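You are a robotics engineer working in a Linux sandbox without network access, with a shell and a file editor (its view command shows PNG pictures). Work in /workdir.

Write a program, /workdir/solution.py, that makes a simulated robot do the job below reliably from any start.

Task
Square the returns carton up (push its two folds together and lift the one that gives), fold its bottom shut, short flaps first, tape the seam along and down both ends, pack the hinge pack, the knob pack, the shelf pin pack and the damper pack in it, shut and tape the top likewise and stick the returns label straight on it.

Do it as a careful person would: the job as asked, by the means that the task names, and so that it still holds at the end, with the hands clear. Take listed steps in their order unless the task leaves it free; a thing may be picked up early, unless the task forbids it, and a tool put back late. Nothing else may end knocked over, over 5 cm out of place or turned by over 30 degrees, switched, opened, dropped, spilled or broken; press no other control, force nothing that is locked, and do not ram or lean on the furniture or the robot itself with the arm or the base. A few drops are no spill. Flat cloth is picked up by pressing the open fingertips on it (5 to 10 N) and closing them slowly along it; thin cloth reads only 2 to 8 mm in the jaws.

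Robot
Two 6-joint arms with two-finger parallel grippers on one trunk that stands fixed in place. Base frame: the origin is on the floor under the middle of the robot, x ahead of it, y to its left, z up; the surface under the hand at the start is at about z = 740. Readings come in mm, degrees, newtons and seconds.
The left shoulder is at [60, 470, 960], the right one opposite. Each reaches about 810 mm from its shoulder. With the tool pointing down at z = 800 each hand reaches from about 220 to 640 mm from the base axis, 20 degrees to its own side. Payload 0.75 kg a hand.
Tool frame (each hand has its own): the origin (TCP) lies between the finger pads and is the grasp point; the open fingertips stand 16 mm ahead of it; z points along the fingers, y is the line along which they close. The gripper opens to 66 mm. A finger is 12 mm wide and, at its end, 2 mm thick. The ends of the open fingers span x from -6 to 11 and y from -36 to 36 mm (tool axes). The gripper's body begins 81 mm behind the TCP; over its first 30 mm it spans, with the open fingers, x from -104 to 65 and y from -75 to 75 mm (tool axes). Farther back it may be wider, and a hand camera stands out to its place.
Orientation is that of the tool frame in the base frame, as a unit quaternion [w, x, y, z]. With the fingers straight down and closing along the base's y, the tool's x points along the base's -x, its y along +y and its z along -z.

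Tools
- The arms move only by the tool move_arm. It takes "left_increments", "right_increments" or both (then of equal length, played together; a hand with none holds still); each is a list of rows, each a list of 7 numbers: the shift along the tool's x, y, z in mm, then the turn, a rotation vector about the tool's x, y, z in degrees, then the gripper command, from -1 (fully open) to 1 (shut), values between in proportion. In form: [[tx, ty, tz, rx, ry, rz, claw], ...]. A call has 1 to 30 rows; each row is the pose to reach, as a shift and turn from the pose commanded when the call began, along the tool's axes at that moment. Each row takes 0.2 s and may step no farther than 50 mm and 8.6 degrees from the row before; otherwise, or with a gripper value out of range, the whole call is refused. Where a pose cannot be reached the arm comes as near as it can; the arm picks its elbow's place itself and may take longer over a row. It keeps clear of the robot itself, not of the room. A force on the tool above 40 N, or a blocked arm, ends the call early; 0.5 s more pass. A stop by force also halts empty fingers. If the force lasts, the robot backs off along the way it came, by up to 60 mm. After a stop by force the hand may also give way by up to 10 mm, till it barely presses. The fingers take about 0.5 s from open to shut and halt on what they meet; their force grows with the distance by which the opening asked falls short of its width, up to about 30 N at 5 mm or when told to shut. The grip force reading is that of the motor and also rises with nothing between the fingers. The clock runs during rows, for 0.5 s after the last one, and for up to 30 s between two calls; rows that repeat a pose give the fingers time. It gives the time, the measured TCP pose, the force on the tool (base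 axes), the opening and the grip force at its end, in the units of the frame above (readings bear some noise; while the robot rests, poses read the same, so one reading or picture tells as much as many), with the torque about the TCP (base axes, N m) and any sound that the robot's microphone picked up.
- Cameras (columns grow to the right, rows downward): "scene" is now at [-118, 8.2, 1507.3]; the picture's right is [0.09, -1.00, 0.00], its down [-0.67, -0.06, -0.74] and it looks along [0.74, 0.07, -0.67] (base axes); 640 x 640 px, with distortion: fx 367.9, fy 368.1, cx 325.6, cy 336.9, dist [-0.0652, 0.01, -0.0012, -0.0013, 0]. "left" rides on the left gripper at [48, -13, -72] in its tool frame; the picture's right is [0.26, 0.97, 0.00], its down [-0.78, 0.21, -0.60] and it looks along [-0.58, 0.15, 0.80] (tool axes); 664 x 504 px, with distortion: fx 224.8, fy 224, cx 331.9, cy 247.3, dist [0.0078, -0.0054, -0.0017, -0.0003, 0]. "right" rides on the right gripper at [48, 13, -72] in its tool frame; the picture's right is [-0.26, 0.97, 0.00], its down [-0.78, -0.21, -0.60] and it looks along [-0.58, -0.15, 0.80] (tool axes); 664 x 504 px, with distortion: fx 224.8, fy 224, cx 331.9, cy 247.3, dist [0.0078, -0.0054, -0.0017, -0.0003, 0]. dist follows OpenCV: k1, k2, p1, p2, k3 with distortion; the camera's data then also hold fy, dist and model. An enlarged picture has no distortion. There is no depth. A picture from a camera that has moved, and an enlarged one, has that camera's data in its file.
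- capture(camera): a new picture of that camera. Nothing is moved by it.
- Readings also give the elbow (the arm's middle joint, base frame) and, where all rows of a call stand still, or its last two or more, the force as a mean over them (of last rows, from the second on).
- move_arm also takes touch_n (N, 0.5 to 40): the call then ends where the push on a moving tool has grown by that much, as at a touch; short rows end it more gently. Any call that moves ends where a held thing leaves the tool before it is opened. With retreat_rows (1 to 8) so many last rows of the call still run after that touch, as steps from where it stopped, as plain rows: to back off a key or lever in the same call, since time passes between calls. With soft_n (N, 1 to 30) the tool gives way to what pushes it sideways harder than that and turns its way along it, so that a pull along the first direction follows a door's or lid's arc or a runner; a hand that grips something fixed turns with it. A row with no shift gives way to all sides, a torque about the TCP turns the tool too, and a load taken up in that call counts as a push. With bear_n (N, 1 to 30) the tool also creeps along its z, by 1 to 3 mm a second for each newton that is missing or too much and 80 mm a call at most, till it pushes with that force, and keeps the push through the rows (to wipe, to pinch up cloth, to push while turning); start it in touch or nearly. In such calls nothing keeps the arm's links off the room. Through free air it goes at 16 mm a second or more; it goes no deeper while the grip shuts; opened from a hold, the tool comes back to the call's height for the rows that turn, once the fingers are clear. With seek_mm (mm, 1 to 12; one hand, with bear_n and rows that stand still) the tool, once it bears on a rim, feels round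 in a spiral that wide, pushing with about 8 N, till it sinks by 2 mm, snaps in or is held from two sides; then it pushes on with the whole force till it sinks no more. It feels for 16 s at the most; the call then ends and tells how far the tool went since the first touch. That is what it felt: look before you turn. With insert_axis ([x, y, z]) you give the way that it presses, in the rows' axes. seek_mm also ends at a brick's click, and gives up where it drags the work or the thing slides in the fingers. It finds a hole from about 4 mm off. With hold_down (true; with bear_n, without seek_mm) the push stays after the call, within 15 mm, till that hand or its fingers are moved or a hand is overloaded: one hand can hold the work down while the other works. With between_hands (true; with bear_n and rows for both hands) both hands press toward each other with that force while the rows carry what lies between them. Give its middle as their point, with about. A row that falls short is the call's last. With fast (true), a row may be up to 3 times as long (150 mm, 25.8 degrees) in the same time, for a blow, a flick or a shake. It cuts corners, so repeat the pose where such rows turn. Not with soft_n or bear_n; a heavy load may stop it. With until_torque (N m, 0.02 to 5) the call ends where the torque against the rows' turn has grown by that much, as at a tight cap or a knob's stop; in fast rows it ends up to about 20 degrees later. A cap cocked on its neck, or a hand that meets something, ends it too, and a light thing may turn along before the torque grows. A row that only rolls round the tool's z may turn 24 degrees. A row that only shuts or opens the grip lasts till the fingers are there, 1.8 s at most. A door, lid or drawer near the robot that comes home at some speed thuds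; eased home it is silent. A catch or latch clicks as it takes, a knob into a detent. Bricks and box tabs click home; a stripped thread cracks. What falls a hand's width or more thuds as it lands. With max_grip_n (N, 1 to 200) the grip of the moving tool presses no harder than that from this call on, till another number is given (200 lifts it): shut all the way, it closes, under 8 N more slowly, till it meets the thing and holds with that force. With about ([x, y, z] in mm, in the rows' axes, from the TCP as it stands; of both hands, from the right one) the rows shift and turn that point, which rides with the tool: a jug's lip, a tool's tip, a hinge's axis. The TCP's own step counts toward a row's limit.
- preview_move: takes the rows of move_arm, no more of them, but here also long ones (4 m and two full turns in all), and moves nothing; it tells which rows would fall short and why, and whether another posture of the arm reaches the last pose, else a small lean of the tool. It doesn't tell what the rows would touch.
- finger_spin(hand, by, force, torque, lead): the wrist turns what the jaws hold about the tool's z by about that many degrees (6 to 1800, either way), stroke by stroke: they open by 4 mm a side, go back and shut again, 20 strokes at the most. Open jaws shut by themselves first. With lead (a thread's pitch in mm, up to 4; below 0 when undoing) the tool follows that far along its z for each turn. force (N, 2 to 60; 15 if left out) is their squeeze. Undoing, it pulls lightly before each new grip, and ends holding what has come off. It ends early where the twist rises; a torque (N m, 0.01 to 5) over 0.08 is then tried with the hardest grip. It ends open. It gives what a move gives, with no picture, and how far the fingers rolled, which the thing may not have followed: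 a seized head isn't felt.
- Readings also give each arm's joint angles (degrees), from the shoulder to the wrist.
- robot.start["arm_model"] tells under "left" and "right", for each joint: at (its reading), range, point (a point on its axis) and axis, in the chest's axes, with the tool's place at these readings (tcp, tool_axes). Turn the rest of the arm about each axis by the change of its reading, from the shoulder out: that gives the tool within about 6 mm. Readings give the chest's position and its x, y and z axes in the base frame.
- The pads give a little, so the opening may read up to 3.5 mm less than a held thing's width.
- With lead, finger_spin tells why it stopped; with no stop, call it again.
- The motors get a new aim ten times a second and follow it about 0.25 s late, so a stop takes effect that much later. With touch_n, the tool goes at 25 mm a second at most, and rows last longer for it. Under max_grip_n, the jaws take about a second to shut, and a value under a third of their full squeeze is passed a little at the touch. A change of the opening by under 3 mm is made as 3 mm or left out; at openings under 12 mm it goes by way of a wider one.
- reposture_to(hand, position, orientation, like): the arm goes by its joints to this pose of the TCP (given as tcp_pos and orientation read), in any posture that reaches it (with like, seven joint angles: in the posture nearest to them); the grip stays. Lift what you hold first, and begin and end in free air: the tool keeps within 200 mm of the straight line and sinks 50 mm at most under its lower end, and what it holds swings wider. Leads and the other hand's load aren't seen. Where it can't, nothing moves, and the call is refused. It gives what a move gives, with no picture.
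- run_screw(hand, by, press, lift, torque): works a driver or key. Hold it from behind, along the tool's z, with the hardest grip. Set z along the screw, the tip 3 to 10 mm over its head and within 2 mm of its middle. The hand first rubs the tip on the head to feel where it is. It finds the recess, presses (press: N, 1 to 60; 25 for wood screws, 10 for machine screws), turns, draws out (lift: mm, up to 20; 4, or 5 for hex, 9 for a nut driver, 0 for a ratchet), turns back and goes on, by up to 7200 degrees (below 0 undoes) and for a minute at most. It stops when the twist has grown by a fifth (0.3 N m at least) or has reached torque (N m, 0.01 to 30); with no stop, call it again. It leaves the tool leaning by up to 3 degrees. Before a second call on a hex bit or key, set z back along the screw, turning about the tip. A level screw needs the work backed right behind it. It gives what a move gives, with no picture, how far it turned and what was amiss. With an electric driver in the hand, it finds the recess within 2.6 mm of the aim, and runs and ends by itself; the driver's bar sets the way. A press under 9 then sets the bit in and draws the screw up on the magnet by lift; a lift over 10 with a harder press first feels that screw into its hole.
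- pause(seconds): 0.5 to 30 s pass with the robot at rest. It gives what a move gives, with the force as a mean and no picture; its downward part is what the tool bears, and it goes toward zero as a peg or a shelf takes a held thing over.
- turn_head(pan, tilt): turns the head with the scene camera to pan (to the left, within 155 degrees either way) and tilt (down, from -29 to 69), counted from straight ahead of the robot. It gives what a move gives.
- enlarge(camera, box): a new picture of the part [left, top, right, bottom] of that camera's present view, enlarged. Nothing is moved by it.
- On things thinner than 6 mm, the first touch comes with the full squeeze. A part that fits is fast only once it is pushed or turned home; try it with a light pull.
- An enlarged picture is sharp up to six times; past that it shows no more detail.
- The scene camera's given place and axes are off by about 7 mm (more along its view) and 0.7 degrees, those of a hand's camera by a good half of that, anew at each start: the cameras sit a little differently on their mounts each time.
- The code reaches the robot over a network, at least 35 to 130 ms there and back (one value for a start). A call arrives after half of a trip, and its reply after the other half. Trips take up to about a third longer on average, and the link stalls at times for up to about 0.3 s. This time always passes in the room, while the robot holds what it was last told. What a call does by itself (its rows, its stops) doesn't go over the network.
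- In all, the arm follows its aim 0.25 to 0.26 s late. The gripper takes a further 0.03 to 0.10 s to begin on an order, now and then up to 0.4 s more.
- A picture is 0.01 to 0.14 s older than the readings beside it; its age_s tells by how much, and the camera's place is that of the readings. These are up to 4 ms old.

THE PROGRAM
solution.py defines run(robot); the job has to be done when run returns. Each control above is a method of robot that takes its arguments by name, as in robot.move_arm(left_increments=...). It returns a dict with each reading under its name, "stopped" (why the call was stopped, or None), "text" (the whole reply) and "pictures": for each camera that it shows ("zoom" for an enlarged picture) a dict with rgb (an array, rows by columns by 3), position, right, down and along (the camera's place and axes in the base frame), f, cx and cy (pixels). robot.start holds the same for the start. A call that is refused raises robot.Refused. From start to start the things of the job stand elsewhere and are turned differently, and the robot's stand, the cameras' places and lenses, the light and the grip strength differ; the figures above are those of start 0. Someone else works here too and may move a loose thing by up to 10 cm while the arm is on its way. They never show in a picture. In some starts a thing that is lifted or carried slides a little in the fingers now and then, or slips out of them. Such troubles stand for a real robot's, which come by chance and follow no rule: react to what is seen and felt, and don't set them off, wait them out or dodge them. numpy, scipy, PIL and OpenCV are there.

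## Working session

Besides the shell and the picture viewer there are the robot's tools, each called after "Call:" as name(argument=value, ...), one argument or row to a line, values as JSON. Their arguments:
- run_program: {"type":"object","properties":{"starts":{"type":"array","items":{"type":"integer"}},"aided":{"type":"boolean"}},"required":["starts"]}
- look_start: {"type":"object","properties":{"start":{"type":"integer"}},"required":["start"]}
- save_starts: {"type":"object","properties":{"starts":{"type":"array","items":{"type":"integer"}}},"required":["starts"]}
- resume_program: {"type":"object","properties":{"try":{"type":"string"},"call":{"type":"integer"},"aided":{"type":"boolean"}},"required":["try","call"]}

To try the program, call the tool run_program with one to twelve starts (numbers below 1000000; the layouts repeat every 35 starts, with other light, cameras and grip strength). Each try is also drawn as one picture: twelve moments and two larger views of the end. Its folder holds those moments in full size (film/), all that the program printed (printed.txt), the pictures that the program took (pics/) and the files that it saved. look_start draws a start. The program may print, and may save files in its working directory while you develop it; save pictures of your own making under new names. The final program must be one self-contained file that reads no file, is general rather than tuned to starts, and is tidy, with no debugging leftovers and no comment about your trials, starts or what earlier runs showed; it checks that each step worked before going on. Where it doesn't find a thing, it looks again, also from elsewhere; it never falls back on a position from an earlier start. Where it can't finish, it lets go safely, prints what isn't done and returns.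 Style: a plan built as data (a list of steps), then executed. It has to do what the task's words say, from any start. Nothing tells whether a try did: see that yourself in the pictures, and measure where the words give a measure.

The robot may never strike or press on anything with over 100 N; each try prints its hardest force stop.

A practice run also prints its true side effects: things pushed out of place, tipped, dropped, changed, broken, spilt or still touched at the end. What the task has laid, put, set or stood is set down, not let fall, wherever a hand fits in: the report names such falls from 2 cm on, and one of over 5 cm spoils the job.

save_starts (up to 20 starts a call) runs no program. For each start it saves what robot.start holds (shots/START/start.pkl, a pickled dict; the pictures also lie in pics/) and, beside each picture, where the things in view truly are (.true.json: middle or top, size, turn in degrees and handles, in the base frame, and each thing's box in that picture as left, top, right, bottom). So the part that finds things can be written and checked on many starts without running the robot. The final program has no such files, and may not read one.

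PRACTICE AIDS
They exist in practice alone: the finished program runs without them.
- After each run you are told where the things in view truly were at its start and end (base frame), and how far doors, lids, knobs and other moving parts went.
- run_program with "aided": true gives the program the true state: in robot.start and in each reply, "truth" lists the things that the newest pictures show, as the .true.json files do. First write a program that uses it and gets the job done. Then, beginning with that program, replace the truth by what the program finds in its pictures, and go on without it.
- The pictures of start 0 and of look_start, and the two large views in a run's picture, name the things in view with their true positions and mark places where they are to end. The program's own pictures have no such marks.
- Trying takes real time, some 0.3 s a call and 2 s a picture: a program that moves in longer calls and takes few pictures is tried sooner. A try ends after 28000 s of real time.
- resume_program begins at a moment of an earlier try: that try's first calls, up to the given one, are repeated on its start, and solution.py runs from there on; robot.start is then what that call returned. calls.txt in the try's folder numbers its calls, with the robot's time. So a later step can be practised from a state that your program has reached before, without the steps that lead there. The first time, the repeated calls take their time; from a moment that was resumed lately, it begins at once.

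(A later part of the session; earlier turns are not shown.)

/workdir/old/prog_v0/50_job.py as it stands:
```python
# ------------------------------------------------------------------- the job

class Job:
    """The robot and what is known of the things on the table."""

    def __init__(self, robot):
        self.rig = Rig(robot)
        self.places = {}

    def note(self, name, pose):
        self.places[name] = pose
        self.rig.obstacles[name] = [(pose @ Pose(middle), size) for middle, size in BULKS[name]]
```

View /workdir/my/m.png

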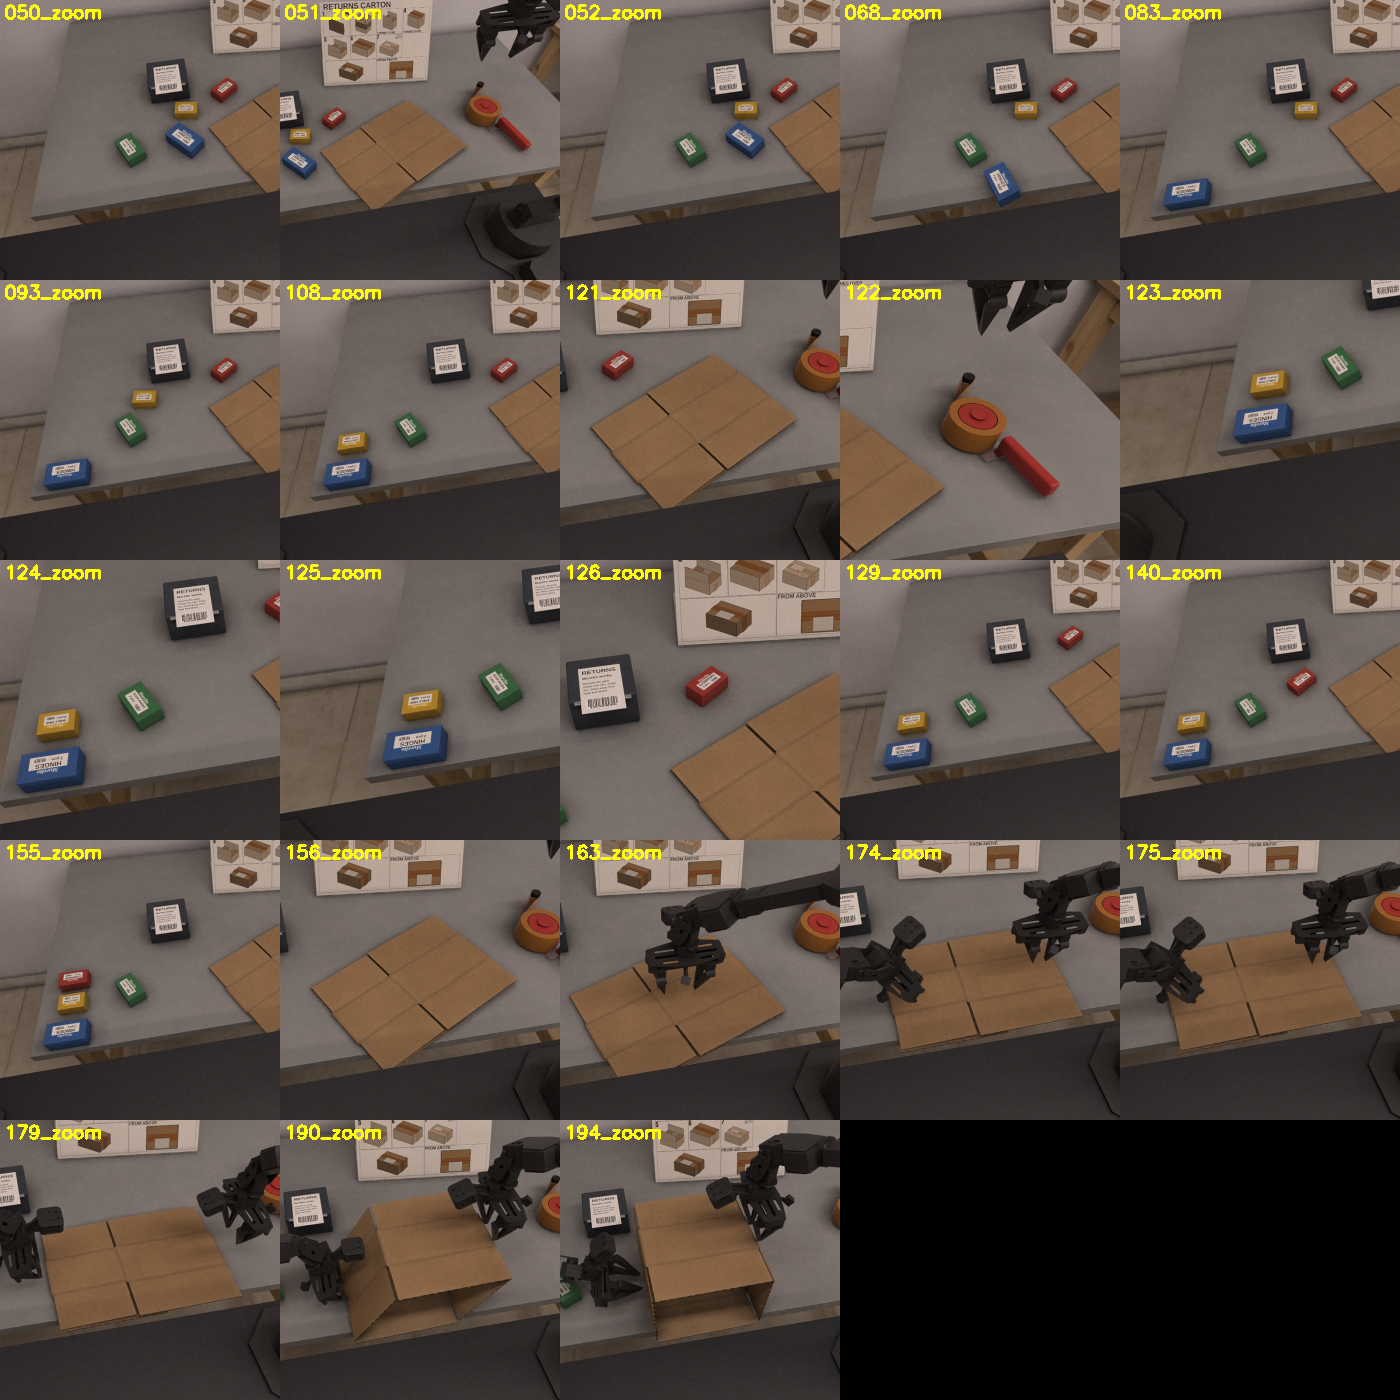

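```bash
cd /workdir && ls && wc -l prog/*.py && cat prog/70_carton.py
```

```text
a1.py
a2.py
a3.py
a4.py
a5.py
a6.py
a7.py
a8.py
build.py
cal
calget.py
caltest.py
dev
dry.py
ed.py
ends.py
kin.py
lab.py
last.sh
mk.py
mont.py
my
old
pick_views.py
pics
pics.py
prog
rep.py
runs
shots
solution.py
src
start0
tools.py
  150 prog/00_geometry.py
  164 prog/10_arm.py
  212 prog/20_vision.py
  120 prog/30_things.py
  247 prog/40_rig.py
  178 prog/50_job.py
  257 prog/60_carry.py
  319 prog/70_carton.py
  294 prog/80_tape.py
   97 prog/90_plan.py
 2038 total
# ------------------------------------------------------- erecting the carton

NEAR, FAR = -1, 1  # the carton's long sides
FOLDS = np.array([(0, 0, 0, 0), (0, 50, 0, 50), (0, 86, 42, 86), (42, 86, 42, 86), (52, 89, 52, 89),
                  (90, 90, 90, 90)])  # the angles to which the flaps spring back after each stage of shutting them


def from_end(end, pitch, roll=0):
    """A tool that comes from one end of the carton, pointing down by `pitch`; with no roll its housing is below."""
    up = vec(-end * sin(pitch), 0, cos(pitch))
    return axes((-end * cos(pitch), 0, -sin(pitch)), x=up * cos(roll) - Y * sin(roll))


class Squaring:
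    """Where the hands go to square a carton that lies on its front wall."""

    def __init__(self, carton):
        self.carton, self.along = carton, carton.pose.R[:, 0]
        fold = carton.pose.p - self.along * (LENGTH + WIDTH * cos(carton.corner)) / 2
        self.base = Pose((*fold[:2], TABLE), turn(carton.pose.yaw * Z))
        self.stop = self.base @ placing(TIP, -5 * X, leaning(23))  # the left hand at the fold that stays down

    def lifter(self, corner):
        """The right hand at the fold that gives."""
        return self.base @ placing(TIP, (LENGTH + 8 + WIDTH * cos(corner), 0, WIDTH * sin(corner) - 4), axes(-Z, x=X))

    def backing(self, corner):
        """The left hand at the wall that has come up."""
        tip = self.base @ vec(51.4 * cos(corner) / sin(corner) - 6, 0, 55)
        return placing(TIP, tip, turn(min(self.base.yaw, -85) * Z) @ leaning(60))

    def push(self, corner):
        """The force that bends the four creases."""
        return self.along * min(16, 300 * (LENGTH + WIDTH * cos(corner)) / (LENGTH * WIDTH * sin(corner)))

    def opened(self, corner):
        shift = self.along * WIDTH / 2 * (cos(corner) - cos(self.carton.corner))
        return self.carton.but(pose=self.carton.pose + shift, corner=corner)

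    def room(self, job):
        """How far the carton and the hands keep from all else."""
        rig, aside = job.rig, 20 * self.along
        return min(gap_to(others_than(job, "carton"), np.vstack(self.carton.shape)),
                   rig.room_for("left", [self.stop - aside + 45 * Z, self.stop - aside, self.stop + 2 * aside],
                                ["carton", "table"], 40),
                   rig.room_for("left", [self.backing(62), self.backing(115)], ["carton"], 40),
                   rig.room_for("right", [self.lifter(FLAT) + aside, self.lifter(115)], ["carton", "table"], 50))


def see_lying_carton(job):
    return job.see_carton(*(job.carton.but(corner=corner) for corner in (FLAT, 30, 65, 90)))


def draw_near(job):
    """Slides and turns the flat carton to where both hands have room at its folds; the left hand helps if it can."""
    def touch(pose, along, lean=0, heading=0):
        tip = (*(pose @ (along * X))[:2], TABLE + 10 + along / 50 + lean / 12)
        return placing(TIP, tip, turn(heading * Z) @ leaning(lean))

    def suits_left(way):
        return job.rig.room_for("left", [way[0] + 50 * Z, *way, way[1] + 60 * Z], ["carton", "table"], 30) > 5

    flat = Carton(Pose(job.spots["turning"] @ (X * WIDTH / 2), LYING), FLAT)
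    places = (flat.pose + (x, y, 0) for x, y in in_order(np.hypot, range(-48, 37, 12), range(-60, 37, 12)))
    goal = max(places, key=lambda place: min(Squaring(flat.but(pose=place)).room(job), 25))
    for _ in range(5):
        carton = see_lying_carton(job)
        flat, height = Squaring(carton).opened(FLAT), 45 + WIDTH * sin(carton.corner)
        ends = flat.pose, goal
        askew = abs(ends[0].yaw - goal.yaw) > (11 if job.again else 6)
        if carton.corner > 45 or not askew and apart(*ends) < (50 if Squaring(flat).room(job) > 10 else 18):
            return
        lefts = ([touch(end, along, lean, -60) for end in ends]
                 for lean, along in product((40, 30, 20), (-140, -165, -185)))
        left = askew and next(filter(suits_left, lefts), None)
        if left:
            drag(job.rig, 30, 12, height, left=left, right=[touch(end, 140) for end in ends])
        else:
            along = 140 if askew and apart(*ends, 1) < 25 else 0
            drag(job.rig, OPEN, 14, height, right=[touch(end, along, heading=end.yaw + 90) + 3 * Z for end in ends])
    raise Trouble("the flat carton does not come along")


def square_up(job):
    """Pushes the two folds together, lifts the one that gives, and bends the walls a little past square."""
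    if job.again:
        draw_near(job)
    rig, carton = job.rig, see_lying_carton(job)
    work = Squaring(carton)
    along, stop, lifter, backing, push = work.along, work.stop, work.lifter, work.backing, work.push
    first = min(max(carton.corner, FLAT), 62)
    beside = {"left": stop - 14 * along, "right": lifter(first) + 20 * along}
    for hand, opening in (("left", 40), ("right", 50)):
        rig.travel(hand, beside[hand] + 45 * Z, [beside[hand]], opening=opening)
    if apart(job.see_carton().pose, carton.pose) > 12:
        raise Trouble("the carton has been moved")
    rig.move(speed=100, left=beside["left"] + 6 * Z, right=beside["right"] + 4 * Z)
    stop += (feel_level(rig, "left", beside["left"]) + 1) * Z
    level = feel_level(rig, "right", beside["right"] - 2 * Z) * Z if first < 5 else 0 * Z
    rig.move(speed=60, left=[stop - 14 * along, stop], right=[beside["right"] + level, lifter(first) + level])
    for corners, speed, dwell in (([first], 50, 2), ([4, 7, 12], 15, 0), ([18, 22, 26, 30, 35, 42, 50, 62], 50, 0)):
        corners = [max(corner, first) for corner in corners]
        rig.move(speed=speed, dwell=dwell, left=[Press(stop, .8 * push(corner)) for corner in corners],
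                 right=[Press(lifter(corner) + level, -push(corner)) for corner in corners])
    rig.move(speed=80, left=stop - 10 * along + 5 * Z, right=lifter(62))
    if job.see_carton(work.opened(62), work.opened(FLAT)).corner < 40:
        raise Trouble("the fold has not come up")
    rig.move(opening=40 if work.base.yaw < -80 else 14, left=[backing(90), backing(62)])
    corners = np.linspace(62, 112, 7)
    rig.move(speed=70, dwell=12, left=[Press(backing(corner), 1.4 * push(corner)) for corner in corners],
             right=[Press(lifter(corner), -1.4 * push(corner)) for corner in corners])
    corners = np.linspace(112, 90, 4)
    rig.move(speed=70, left=[backing(corner) - 6 * along for corner in corners],
             right=[lifter(corner) + 3 * along for corner in corners])
    if abs(job.see_carton(work.opened(90)).corner - 90) > 15:
        raise Trouble("the carton has not come square")


def swing_over(job, hands, poses, force):
    """Lifts the carton between the hands, takes it through the poses and sets it down on the bench."""
    rig = job.rig
    end = Pose((*job.spots["bench"].p[:2], poses[-1].p[2]), poses[-1].R)
    lifted = [pose + 15 * Z for pose in poses + [end + (poses[-1].p - end.p) * Y, end]]  # round the label feeder

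    def clamp(pose, side):
        return Press(hands(pose, side), -side * force * pose.R[:, 0])

    both(rig, lambda side: [hands(poses[0], side), clamp(poses[0], side)], speed=60, dwell=2)
    both(rig, lambda side: [clamp(pose, side) for pose in lifted], speed=110)
    both(rig, lambda side: clamp(end, side), speed=40)
    both(rig, lambda side: hands(end, side), speed=40)
    both(rig, lambda side: hands(end, side) + 55 * side * end.R[:, 0], speed=90)


def stand_up(job):
    """Clamps the squared carton by its end walls and stands it on its top flaps."""
    if not job.carton.lying:
        return
    if apart(job.rig.right.target, Squaring(job.carton).lifter(90)) > 60:  # it has been let go, and has sprung back
        draw_near(job)
        square_up(job)
    rig, start, spot = job.rig, job.carton.pose, job.spots["turning"]

    def hands(pose, end):
        return pose @ placing(TIP, (end * END, 34, 20), from_end(end, 0))

    poses = []
    for tilt in range(0, 91, 10):
        slid = start.slid(np.r_[(spot.p - start.p)[:2], spot.yaw - start.yaw] * min(tilt / 60, 1))
        height = TABLE + SIDE * cos(tilt) + (HEIGHT / 2 + FLAP) * sin(tilt)
        poses.append(Pose((*slid.p[:2], height), slid.R @ turn(-tilt * X)))
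    rig.grip(right=0)
    rig.move(left=rig.left.target - 30 * start.R[:, 0] + 60 * Z)
    rig.travel("left", hands(start, -1) - 30 * start.R[:, 0], [hands(pose, -1) for pose in poses], opening=OPEN)
    rig.move(left=hands(start, -1) - 6 * start.R[:, 0],
             right=[start @ placing(TIP, (END + 2, 68, 12), axes((-1, -1, 0), x=Z)), hands(start, 1) + 34 * Z])
    rig.move(speed=40, opening=OPEN, right=hands(start, 1))
    swing_over(job, hands, poses, 9)
    job.see_carton(Carton(job.spots["bench"], 82), hands=HANDS)


def turn_over(job):
    """Turns the carton upright: the left hand is the pivot, the right one rolls it."""
    if job.see_carton().lower:
        return
    rig, carton, start = job.rig, job.carton, job.carton.pose

    def hands(pose, end):
        R = pose.R @ from_end(1, 16 * pose.R[2, 2]) if end > 0 else start.R @ from_end(-1, 20, 180)
        return placing(TIP, pose @ vec(end * (END + 1), 0, -18), R)

    poses = [Pose((*start.p[:2], TABLE + SIDE * sin(tilt) + max((HEIGHT / 2 + FLAP) * cos(tilt), -TOP * cos(tilt))),
                  start.R @ turn(tilt * X)) for tilt in range(0, 181, 10)]
    rig.grip(left=0, right=OPEN)
    take_stations(job, lambda end: [hands(pose, end) for pose in [start + 40 * end * start.R[:, 0], *poses]])
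    swing_over(job, hands, poses, 10)
    job.note_carton(Carton(job.spots["bench"], 180 - carton.corner, lower=90))
    job.see_carton(hands=HANDS)


def shove(job, spot):
    """Slides the carton to a spot, with the open fingers on two opposite corners."""
    rig = job.rig

    def at_corner(pose, end, gap=0, force=0):
        out = end * vec(cos(25), -sin(25), 0)
        tip = end * vec(END - OPEN / 2 * sin(25), OPEN / 2 * cos(25) - SIDE, 0) + 33 * Z + (gap + 2) * out
        return Press(pose @ placing(TIP, tip, turn(-25 * Z) @ from_end(end, pitches[end], 180)),
                     -force * end * pose.R @ vec(cos(35), -sin(35), 0))

    def way(end):
        return [at_corner(start, end, 40), *(at_corner(pose, end) for pose in poses), at_corner(goal.pose, end, 50)]

    def room(hand, pitch):
        pitches[ENDS[hand]] = pitch
        return min(rig.room_for(hand, way(ENDS[hand]), ["carton", *job.packed], OPEN), 20)

    job.see_carton()
    for _ in range(3):
        start, goal, pitches = job.carton.pose, job.carton.but(pose=job.spots[spot]), {}
        poses = [start.toward(goal.pose, k / 6) for k in range(7)]
        for hand, end in ENDS.items():
            pitches[end] = max((25, 15, 35, 45, 55), key=lambda pitch: room(hand, pitch))
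        rig.grip(left=OPEN, right=OPEN)
        take_stations(job, way)
        force = 6 if job.packed else 3
        both(rig, lambda end: at_corner(start, end, 0, force), speed=60)
        both(rig, lambda end: [at_corner(pose, end, 0, force) for pose in poses], speed=100)
        both(rig, lambda end: at_corner(goal.pose, end, 50), speed=80)
        if apart(job.see_carton(goal, hands=HANDS).pose, goal.pose) < 25:
            return
    raise Trouble("the carton does not slide to where it should")


# --------------------------------------------------------------------- flaps

def on_flap(pose, out, fold, R, reach, gap, force):
    """Fingertips, with the rotation R, on the flap at the side `out` of the carton, when it is folded so far."""
    hinge = out * (LENGTH / 2, WIDTH / 2, 0) + Z * (HEIGHT / 2 - CARD * abs(out[0]))
    normal = out * cos(fold) + Z * sin(fold)
    tip = hinge + reach * (Z * cos(fold) - out * sin(fold)) + (CARD + gap) * normal
    return Press(pose @ placing(TIP, tip, R), -force * pose.R @ normal)


def on_long_flap(pose, end, fold, force=0, gap=0):
    """The shut fingers of the hand from that end, on the middle of its long flap."""
    R = turn(8 * (end > 0) * Z) @ from_end(end, 42, 180)
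    return on_flap(pose @ Pose(6 * end * X), -end * Y, fold, R, 62, gap + 2.4, force)


def spread_long_flaps(job):
    """Bends both long flaps out a little: one that leans in bars the way of the short ones."""
    def inside(end, fold):
        return on_long_flap(job.carton.pose, end, fold, gap=-8)

    job.rig.grip(left=0, right=0)
    take_stations(job, lambda end: [inside(end, 25) + 70 * Z, inside(end, -22)])
    both(job.rig, lambda end: [inside(end, fold) for fold in (25, 0, -22)], speed=70, dwell=4)
    both(job.rig, lambda end: [inside(end, 0), inside(end, 20), inside(end, 25) + 70 * Z], speed=70)
    job.see_carton()


def fold_short_flaps(job):
    """Pushes both short flaps in, half way first and then flat."""
    rig = job.rig

    def pushing(end, fold, force=0, gap=0):
        return on_flap(job.carton.pose, end * X, fold, from_end(end, min(fold, 72)), 48, gap, force)

    def push(folds, force, **options):
        both(rig, lambda end: [pushing(end, fold, force) for fold in folds], **options)
        if norm(rig.left.pose.p - rig.right.pose.p) > norm(rig.left.target.p - rig.right.target.p) + 25:
            raise Trouble("the short flaps do not give")

    start = job.see_carton().pose
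    if job.again:
        spread_long_flaps(job)
    rig.grip(left=OPEN, right=OPEN)
    take_stations(job, lambda end: [pushing(end, 0, gap=35), pushing(end, 45), pushing(end, 95)])
    both(rig, lambda end: [pushing(end, 0), pushing(end, 5, 4)], speed=50, dwell=2)
    push((15, 25), 7, speed=70)
    push((35, 45, 55, 65), 7, speed=70)
    both(rig, lambda end: [pushing(end, 45), pushing(end, 15)])
    if abs((start.inverse @ job.see_carton(job.carton.but(upper=vec(0, 30, 0, 30))).pose).p[0]) > 28:
        raise Trouble("one short flap does not give")
    both(rig, lambda end: pushing(end, 35), speed=80)
    push((50, 65, 80, 95), 5, speed=80, dwell=4)
    both(rig, lambda end: [pushing(end, fold) for fold in (80, 60, 40)] + [pushing(end, 30, gap=70)], speed=110)
    job.see_carton(job.carton.but(upper=FOLDS[1]), hands=HANDS)


def crease_long_flap(job, side):
    """Each hand holds its short flap down with one finger and rolls the other finger over the long flap."""
    rig, pose = job.rig, job.carton.pose

    def fork(end, along, height, roll=0, force=0, opening=OPEN):
        R = from_end(end, 31, roll * side)
        finger = TIP - end * side * Y * (opening / 2 + 1)
        return Press(pose @ placing(finger, (end * along, side * 33, HEIGHT / 2 + height), R), -force * Z, finger)

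    def way_in(end):
        return [fork(end, 175, 45), fork(end, 135, 45), fork(end, 102, 30)]

    def way_out(end):
        return [fork(end, 92, 0, 60), fork(end, 135, 12, 60), fork(end, 175, 35, 60)]

    def rolled(end, rolls, opening=OPEN):
        return [fork(end, 92, -roll / 40, roll, 12, opening) for roll in rolls]

    if job.again and job.carton.upper[1 + side] > 33:
        return
    rig.grip(10, left=OPEN, right=OPEN)
    take_stations(job, lambda end: way_in(end) + rolled(end, (0, 45, 90)))
    both(rig, way_in, speed=100)
    both(rig, lambda end: [fork(end, 95, 12, force=3), *rolled(end, [0])], speed=50)
    both(rig, lambda end: rolled(end, range(15, 91, 15)), speed=80)
    both(rig, lambda end: rolled(end, [90], 30), speed=12, opening=30)
    rig.call("pause", seconds=6)
    both(rig, lambda end: rolled(end, [90]), speed=15, opening=OPEN)
    both(rig, lambda end: rolled(end, (75, 60)) + way_out(end), speed=80)
    if job.see_carton(job.carton.but(upper=FOLDS[2 + (side == NEAR)]), job.carton, hands=HANDS).upper[1 + side] < 22:
        raise Trouble("the long flap still stands up")


def press_long_flaps(job):
    """Presses both long flaps shut, so that they stay low enough for one hand to hold."""
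    rig, pose = job.rig, job.carton.pose
    pressing = partial(on_long_flap, pose)
    rig.grip(left=0, right=0)
    take_stations(job, lambda end: [pressing(end, 42, gap=15) + 50 * Z + 40 * end * pose.R[:, 0], pressing(end, 90)])
    both(rig, lambda end: [pressing(end, 42, gap=25)])
    both(rig, lambda end: [pressing(end, 42, 1.5)] + [pressing(end, fold, 3.5) for fold in range(50, 91, 8)], speed=60)
    rig.call("pause", seconds=5)
    height = max((pose.inverse @ arm.pose @ TIP)[2] for arm in rig.arms.values())
    both(rig, lambda end: [pressing(end, fold) for fold in (75, 60, 45)]
         + [pressing(end, 40) + 40 * Z, pressing(end, 40) + 40 * Z + 130 * end * pose.R[:, 0]], speed=110)
    job.see_carton(job.carton.but(upper=FOLDS[4]), hands=HANDS)
    if height > TOP + 14:
        raise Trouble("the long flaps do not go flat")
```

```bash
cd /workdir && cat prog/50_job.py prog/90_plan.py
```

```text
# ------------------------------------------------------------ knowing things

TABLE_PARTS = [(vec(430, 130, TABLE), 760), (vec(430, -380, TABLE), 900)]  # middle, span
OUTLOOKS = {  # postures from which a hand's camera sees the table, with the joints well apart
    "left": [(68, 1, 126, -100, 17, -79), (59, 6, 91, -4, 60, -129), (29, 37, 71, 52, 76, -127),
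             (-6, -6, 146, 64, 73, -140), (12, -6, 140, 76, 44, -69), (-15, -28, 141, 73, 77, 149)],
    "right": [(-40, -28, 124, 53, 80, 140), (6, 16, 94, 25, 77, -14), (-41, -9, 130, 43, 91, -119),
              (65, 7, 80, -18, 92, -123), (41, -30, 158, -74, 24, -15), (34, 24, 75, -5, 97, -13)],
}


class Job:
    """The robot and what is known of the things on the table."""

    def __init__(self, robot):
        self.rig = Rig(robot)
        self.carton = None
        self.places = {}  # the poses of the other things
        self.held = {}  # for a hand: the thing in it, and the tool's pose in that thing's frame
        self.parked = set()  # the packs that have been put aside
        self.packed = {}  # the poses of the packs in the carton, in its frame
        self.pile_heights = {}  # how high each of them is
        self.label_goal = None  # where the label goes, and the poses that press it on
        self.gun_home = None  # where the tape gun was first taken from
        self.spots = {}  # where the carton is worked on
        self.again = False  # whether the present step has been tried before

    def note(self, name, pose):
        self.places[name] = pose
        self.rig.obstacles[name] = [(pose @ Pose(middle), size) for middle, size in BULKS[name]]
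        return pose

    def note_carton(self, carton):
        self.carton, self.rig.obstacles["carton"] = carton, carton.plates
        for name, pose in self.packed.items():
            self.note(name, carton.pose @ pose)
        return carton

    def note_held(self, hand, name, hold):
        arm, (weight, middle, balls) = self.rig.arms[hand], LOADS[name]
        self.held[hand] = name, hold
        arm.load, arm.carried = (weight, hold.inverse @ middle), np.c_[hold.inverse @ balls[:, :3], balls[:, 3]]
        if name != "label":
            self.rig.obstacles.pop(name, None)

    def note_empty(self, hand):
        self.held.pop(hand, None)
        self.rig.arms[hand].load, self.rig.arms[hand].carried = None, NOTHING

    def views(self, near, span):
        """Views, made as they are asked for: of a place, with the arms out of the way, and from the hands."""
        rig = self.rig
        yield rig.look(at=near, span=span)
        rig.rest()
        for middle, width in [(near, 1.3 * span)] + TABLE_PARTS:
            yield rig.look(at=middle, span=width)
        for hand in sorted(set(HANDS) - set(self.held)):
            for posture in OUTLOOKS[hand]:
                rig.travel(hand, vec(*posture))
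                yield rig.look(hand)
            rig.travel(hand, REST)

    def find(self, name, *views):
        """Finds a thing in the given views, or else in new ones; a doubtful sight counts only in the later ones."""
        near = self.places[name] @ BULKS[name][0][0] if name in self.places else TABLE_PARTS[0][0]
        for k, view in enumerate(chain(views, self.views(near, 520))):
            pose = find_on_table(view, **LOOKS[name], last=self.places.get(name), sure=.8 - .025 * k)
            if pose:
                return self.note(name, pose)
        raise Trouble(f"the {name} is nowhere to be seen")

    def see_carton(self, *guesses, views=(), hands=()):
        """Finds the carton, which is expected to be much like one of the guesses; the hands' cameras can help."""
        guesses = guesses or (self.carton,)
        for view in chain(views, self.views(guesses[0].pose.p, 640)):
            def score(carton):
                return view.agreement(carton.shape, "brown")

            best = max((guess.fitted([view]) for guess in guesses), key=score)
            if score(best) < .92:
                elsewhere = filter(None, (guess.sought(view) for guess in guesses))
                best = max([best] + [guess.fitted([view]) for guess in elsewhere], key=score)
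            if score(best) > .85:
                return self.note_carton(best.fitted([view, *map(self.rig.look, hands)]))
        raise Trouble("the carton is not to be seen as it should be")

    def check_carton(self):
        """Makes sure that the carton is still where it was last seen."""
        if self.rig.look(at=self.carton.pose.p, span=640).agreement(self.carton.shape, "brown") < .75:
            raise Trouble("the carton has been moved")


def survey(job):
    """Finds all things, and with them what the arms' readings and the cameras' places are off by."""
    rig = job.rig
    for hand in HANDS:
        rig.relax(hand)
    rig.move(speed=250, opening=OPEN, left=REST, right=REST)
    rig.call("turn_head", pan=-10, tilt=52)
    rig.obstacles["leaflet"] = leaflet_in(rig.look())

    def find_all():
        views = [rig.look(at=middle, span=span) for middle, span in TABLE_PARTS]
        carton = job.see_carton(job.carton or Carton(Pose(TABLE_PARTS[1][0], LYING), FLAT), views=views[::-1])
        return views, [carton.pose] + [job.find(name, *views[::1 if name != "tape gun" else -1]) for name in LOOKS]

    before, shots = find_all()[1], []
    for hand, arm in rig.arms.items():
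        for posture in OUTLOOKS[hand]:
            rig.travel(hand, vec(*posture))
            shots.append((rig.look(hand), arm, arm.joints))
        rig.travel(hand, REST)
    views, after = find_all()
    if max(apart(one, other, 180) for one, other in zip(before, after)) > 12:
        raise Trouble("something was moved while the hands were looking")
    calibrate(job, views, shots)
    choose_spots(job)


def choose_spots(job):
    """Lays out the work so that both hands reach it and it keeps off the label feeder and the tape gun."""
    def room(x, y):
        rim = [(dx, dy) for dx in range(0, 166, 15) for dy in range(0, 127, 14)]
        left = np.array([(x + dx, y + dy, LABEL_LEVEL) for dx, dy in rim + [(48, 245)]])  # the carton and the left hand
        right = np.array([(x + dx, y - 320, GUN_LEVEL) for dx in range(-140, 141, 20)])
        gap = min(gap_to(job.rig.obstacles["label"], left), gap_to(job.rig.obstacles["tape gun"], right))
        return min(gap, 25) + x / 20 - abs(y + 150) / 40

    ahead = min((job.places["label"] @ LABEL_SHAPE[0])[:, 0].min() - 108, 385)
    turning = max(((x, y) for x in (385, 370, 355) for y in range(-110, x - 556, -10)), key=lambda spot: room(*spot))
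    for name, (x, y, yaw) in dict(bench=(ahead, (ahead - 450) / 2, -90), turning=(*turning, -90),
                                  taping=(max(ahead + 15, 370), -138, -36)).items():
        job.spots[name] = Pose((x, y, 0), turn(yaw * Z))


def leaflet_in(view):
    """A box that covers the leaflet, which stands behind the work."""
    for front in range(620, 900, 10):
        if view.shows("white", [(front, y, TABLE) for y in range(-650, -150, 10)]).mean() > .2:
            return [(Pose((front + 105, -300, TABLE + 150)), (200, 760, 300))]
    return []


def calibrate(job, views, shots):
    """Fits the errors of the scene camera, the arms and their cameras, so that all pictures show the same things."""
    rig, flat = job.rig, Carton(job.carton.pose, FLAT)
    marks = {name: (job.places[name], LOOKS[name]["shape"], LOOKS[name]["colour"]) for name in [*PACKS, "tape gun"]}
    marks["carton"] = flat.pose, moved(flat.pose.inverse, flat.shape), "card"
    mounts = {arm.name: arm.nominal(joints).inverse @ view.told for view, arm, joints in shots}

    def split(x):
        return x[:6], dict(zip(HANDS, x[6:42].reshape(2, 18))), dict(zip(marks, x[42:].reshape(-1, 3)))

    def sights(x):
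        head, errors, slides = split(x)
        shapes = [(moved(pose.slid(slides[name]), shape), colour) for name, (pose, shape, colour) in marks.items()]
        seen = []
        for view in views:
            view.pose = view.told.nudged(head)
            seen += [(view, *mark) for mark in shapes]
        for view, arm, joints in shots:
            tool = arm.pose_at(joints, errors[arm.name][:12])
            view.pose = tool @ mounts[arm.name].nudged(errors[arm.name][12:])
            seen += [(view, *mark) for mark in shapes] + [(view, moved(tool, [FINGER, FINGER * (1, -1, 1)]), "dark")]
        return seen

    arm_spread = np.r_[.6, .6, .6, 2.5, 1.5, 1.5, 3, 3, 2, .25, .25, .4, 3.5, 3.5, 3.5, .4, .4, .4]
    spread = np.r_[5, 5, 9, .6, .6, .6, arm_spread, arm_spread, np.tile((25, 25, 5), len(marks))]
    x, edges, _ = fit_outlines(sights, spread, (30, 16, 8, 4, 3))
    if edges < 600:
        raise Trouble("the hands' pictures do not fit those of the scene camera")
    rig.head_error, errors, slides = split(x)
    for hand, arm in rig.arms.items():
        arm.error, arm.camera = errors[hand][:12], mounts[hand].nudged(errors[hand][12:])
    sights(x)
    job.see_carton(flat.but(pose=flat.pose.slid(slides["carton"])), views=views[::-1])
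    for name in LOOKS:
        job.find(name, *views[::1 if name != "tape gun" else -1])
# ------------------------------------------------------------------ the plan

def clear_hands(job):
    """Puts down what the hands hold and takes the arms out of the way."""
    rig = job.rig
    if any(arm.effort.any() for arm in rig.arms.values()):
        rig.move(speed=40, left=rig.left.goal, right=rig.right.goal)  # both stop pressing at once
    for hand, arm in rig.arms.items():
        name, hold = job.held.get(hand, (None, None))
        if name != "label" and rig.width(hand) < 10:
            job.note_empty(hand)
        if hand not in job.held and rig.clearance(hand, arm.goal)[0] < 25:
            opening = max(arm.opening, min(rig.width(hand) + 14, OPEN))
            for back, up in ((40, 25), (40, 0), (15, 40)):
                with suppress(Unreachable):
                    rig.move(speed=80, opening=opening, **{hand: arm.target - back * arm.target.R[:, 2] + up * Z})
                    break
    for hand, (name, hold) in list(job.held.items()):
        if name == "tape gun":
            put_gun_back(job)
        elif name in PACKS:
            rig.travel(hand, job.places[name] @ hold + 60 * Z)
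            set_down(job, hand, job.places[name])
    for hand in HANDS:
        rig.travel(hand, REST)
        rig.relax(hand)


def look_again(job):
    """Finds the things anew, as they may have slipped or been moved; a pack may have fallen into the carton."""
    if not job.spots:
        return
    carton = job.carton
    if carton.lying:
        job.see_carton(carton, carton.but(corner=FLAT), carton.but(corner=50), Carton(job.spots["bench"]))
    else:
        job.see_carton(carton, *(carton.but(upper=folds) for folds in FOLDS))
    is_open = job.carton.lower and len(job.packed) < len(PACKS)
    for name in ["tape gun", *PACKS]:
        if name not in job.packed and not (is_open and name in PACKS and is_in_carton(job, name)):
            job.find(name)


def closing(end):
    """The steps that shut and tape the end of the carton that is up."""
    return [
        (f"fold the short flaps of the {end} in", fold_short_flaps),
        (f"fold the far long flap of the {end} over them", crease_long_flap, FAR),
        (f"fold the near long flap of the {end} over them", crease_long_flap, NEAR),
        (f"press the {end} shut", press_long_flaps),
        (f"turn the {end}'s seam toward the tape gun", shove, "taping"),
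        (f"tape the {end}", tape),
    ]


PLAN = [  # what is done, the function that does and checks it, and its arguments
    ("look the table over", survey),
    ("make room for the carton", make_room),
    ("draw the flat carton within reach", draw_near),
    ("square the carton up", square_up),
    ("stand it bottom up", stand_up),
    *closing("bottom"),
    ("see that there is still room", make_room),
    ("slide the carton to where it can be turned over", shove, "turning"),
    ("turn it upright", turn_over),
    *[(f"pack the {name}", pack, name) for name in PACKS],
    *closing("top"),
    ("stick the label on", stick_label),
    ("take the hands away", clear_hands),
]
ATTEMPTS = 6


def carry_out(job, title, action, *arguments):
    """Does one step; after trouble of any kind it lets go, looks and does it anew.  Tells whether it worked."""
    for attempt in range(ATTEMPTS):
        job.again, job.rig.reserve = attempt > 0, max(10 - 2 * attempt, 4)
        try:
            action(job, *arguments)
            return True
        except Exception as trouble:
            print(f"{title}: {trouble}")
        try:
            clear_hands(job)
            look_again(job)
        except Exception as trouble:
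            print(f"letting go: {trouble}")
    return False


def run(robot):
    job = Job(robot)
    for number, step in enumerate(PLAN):
        if not carry_out(job, *step):
            print("Not done:", "; ".join(title for title, *_ in PLAN[number:]))
            return
    print("Done.")
```

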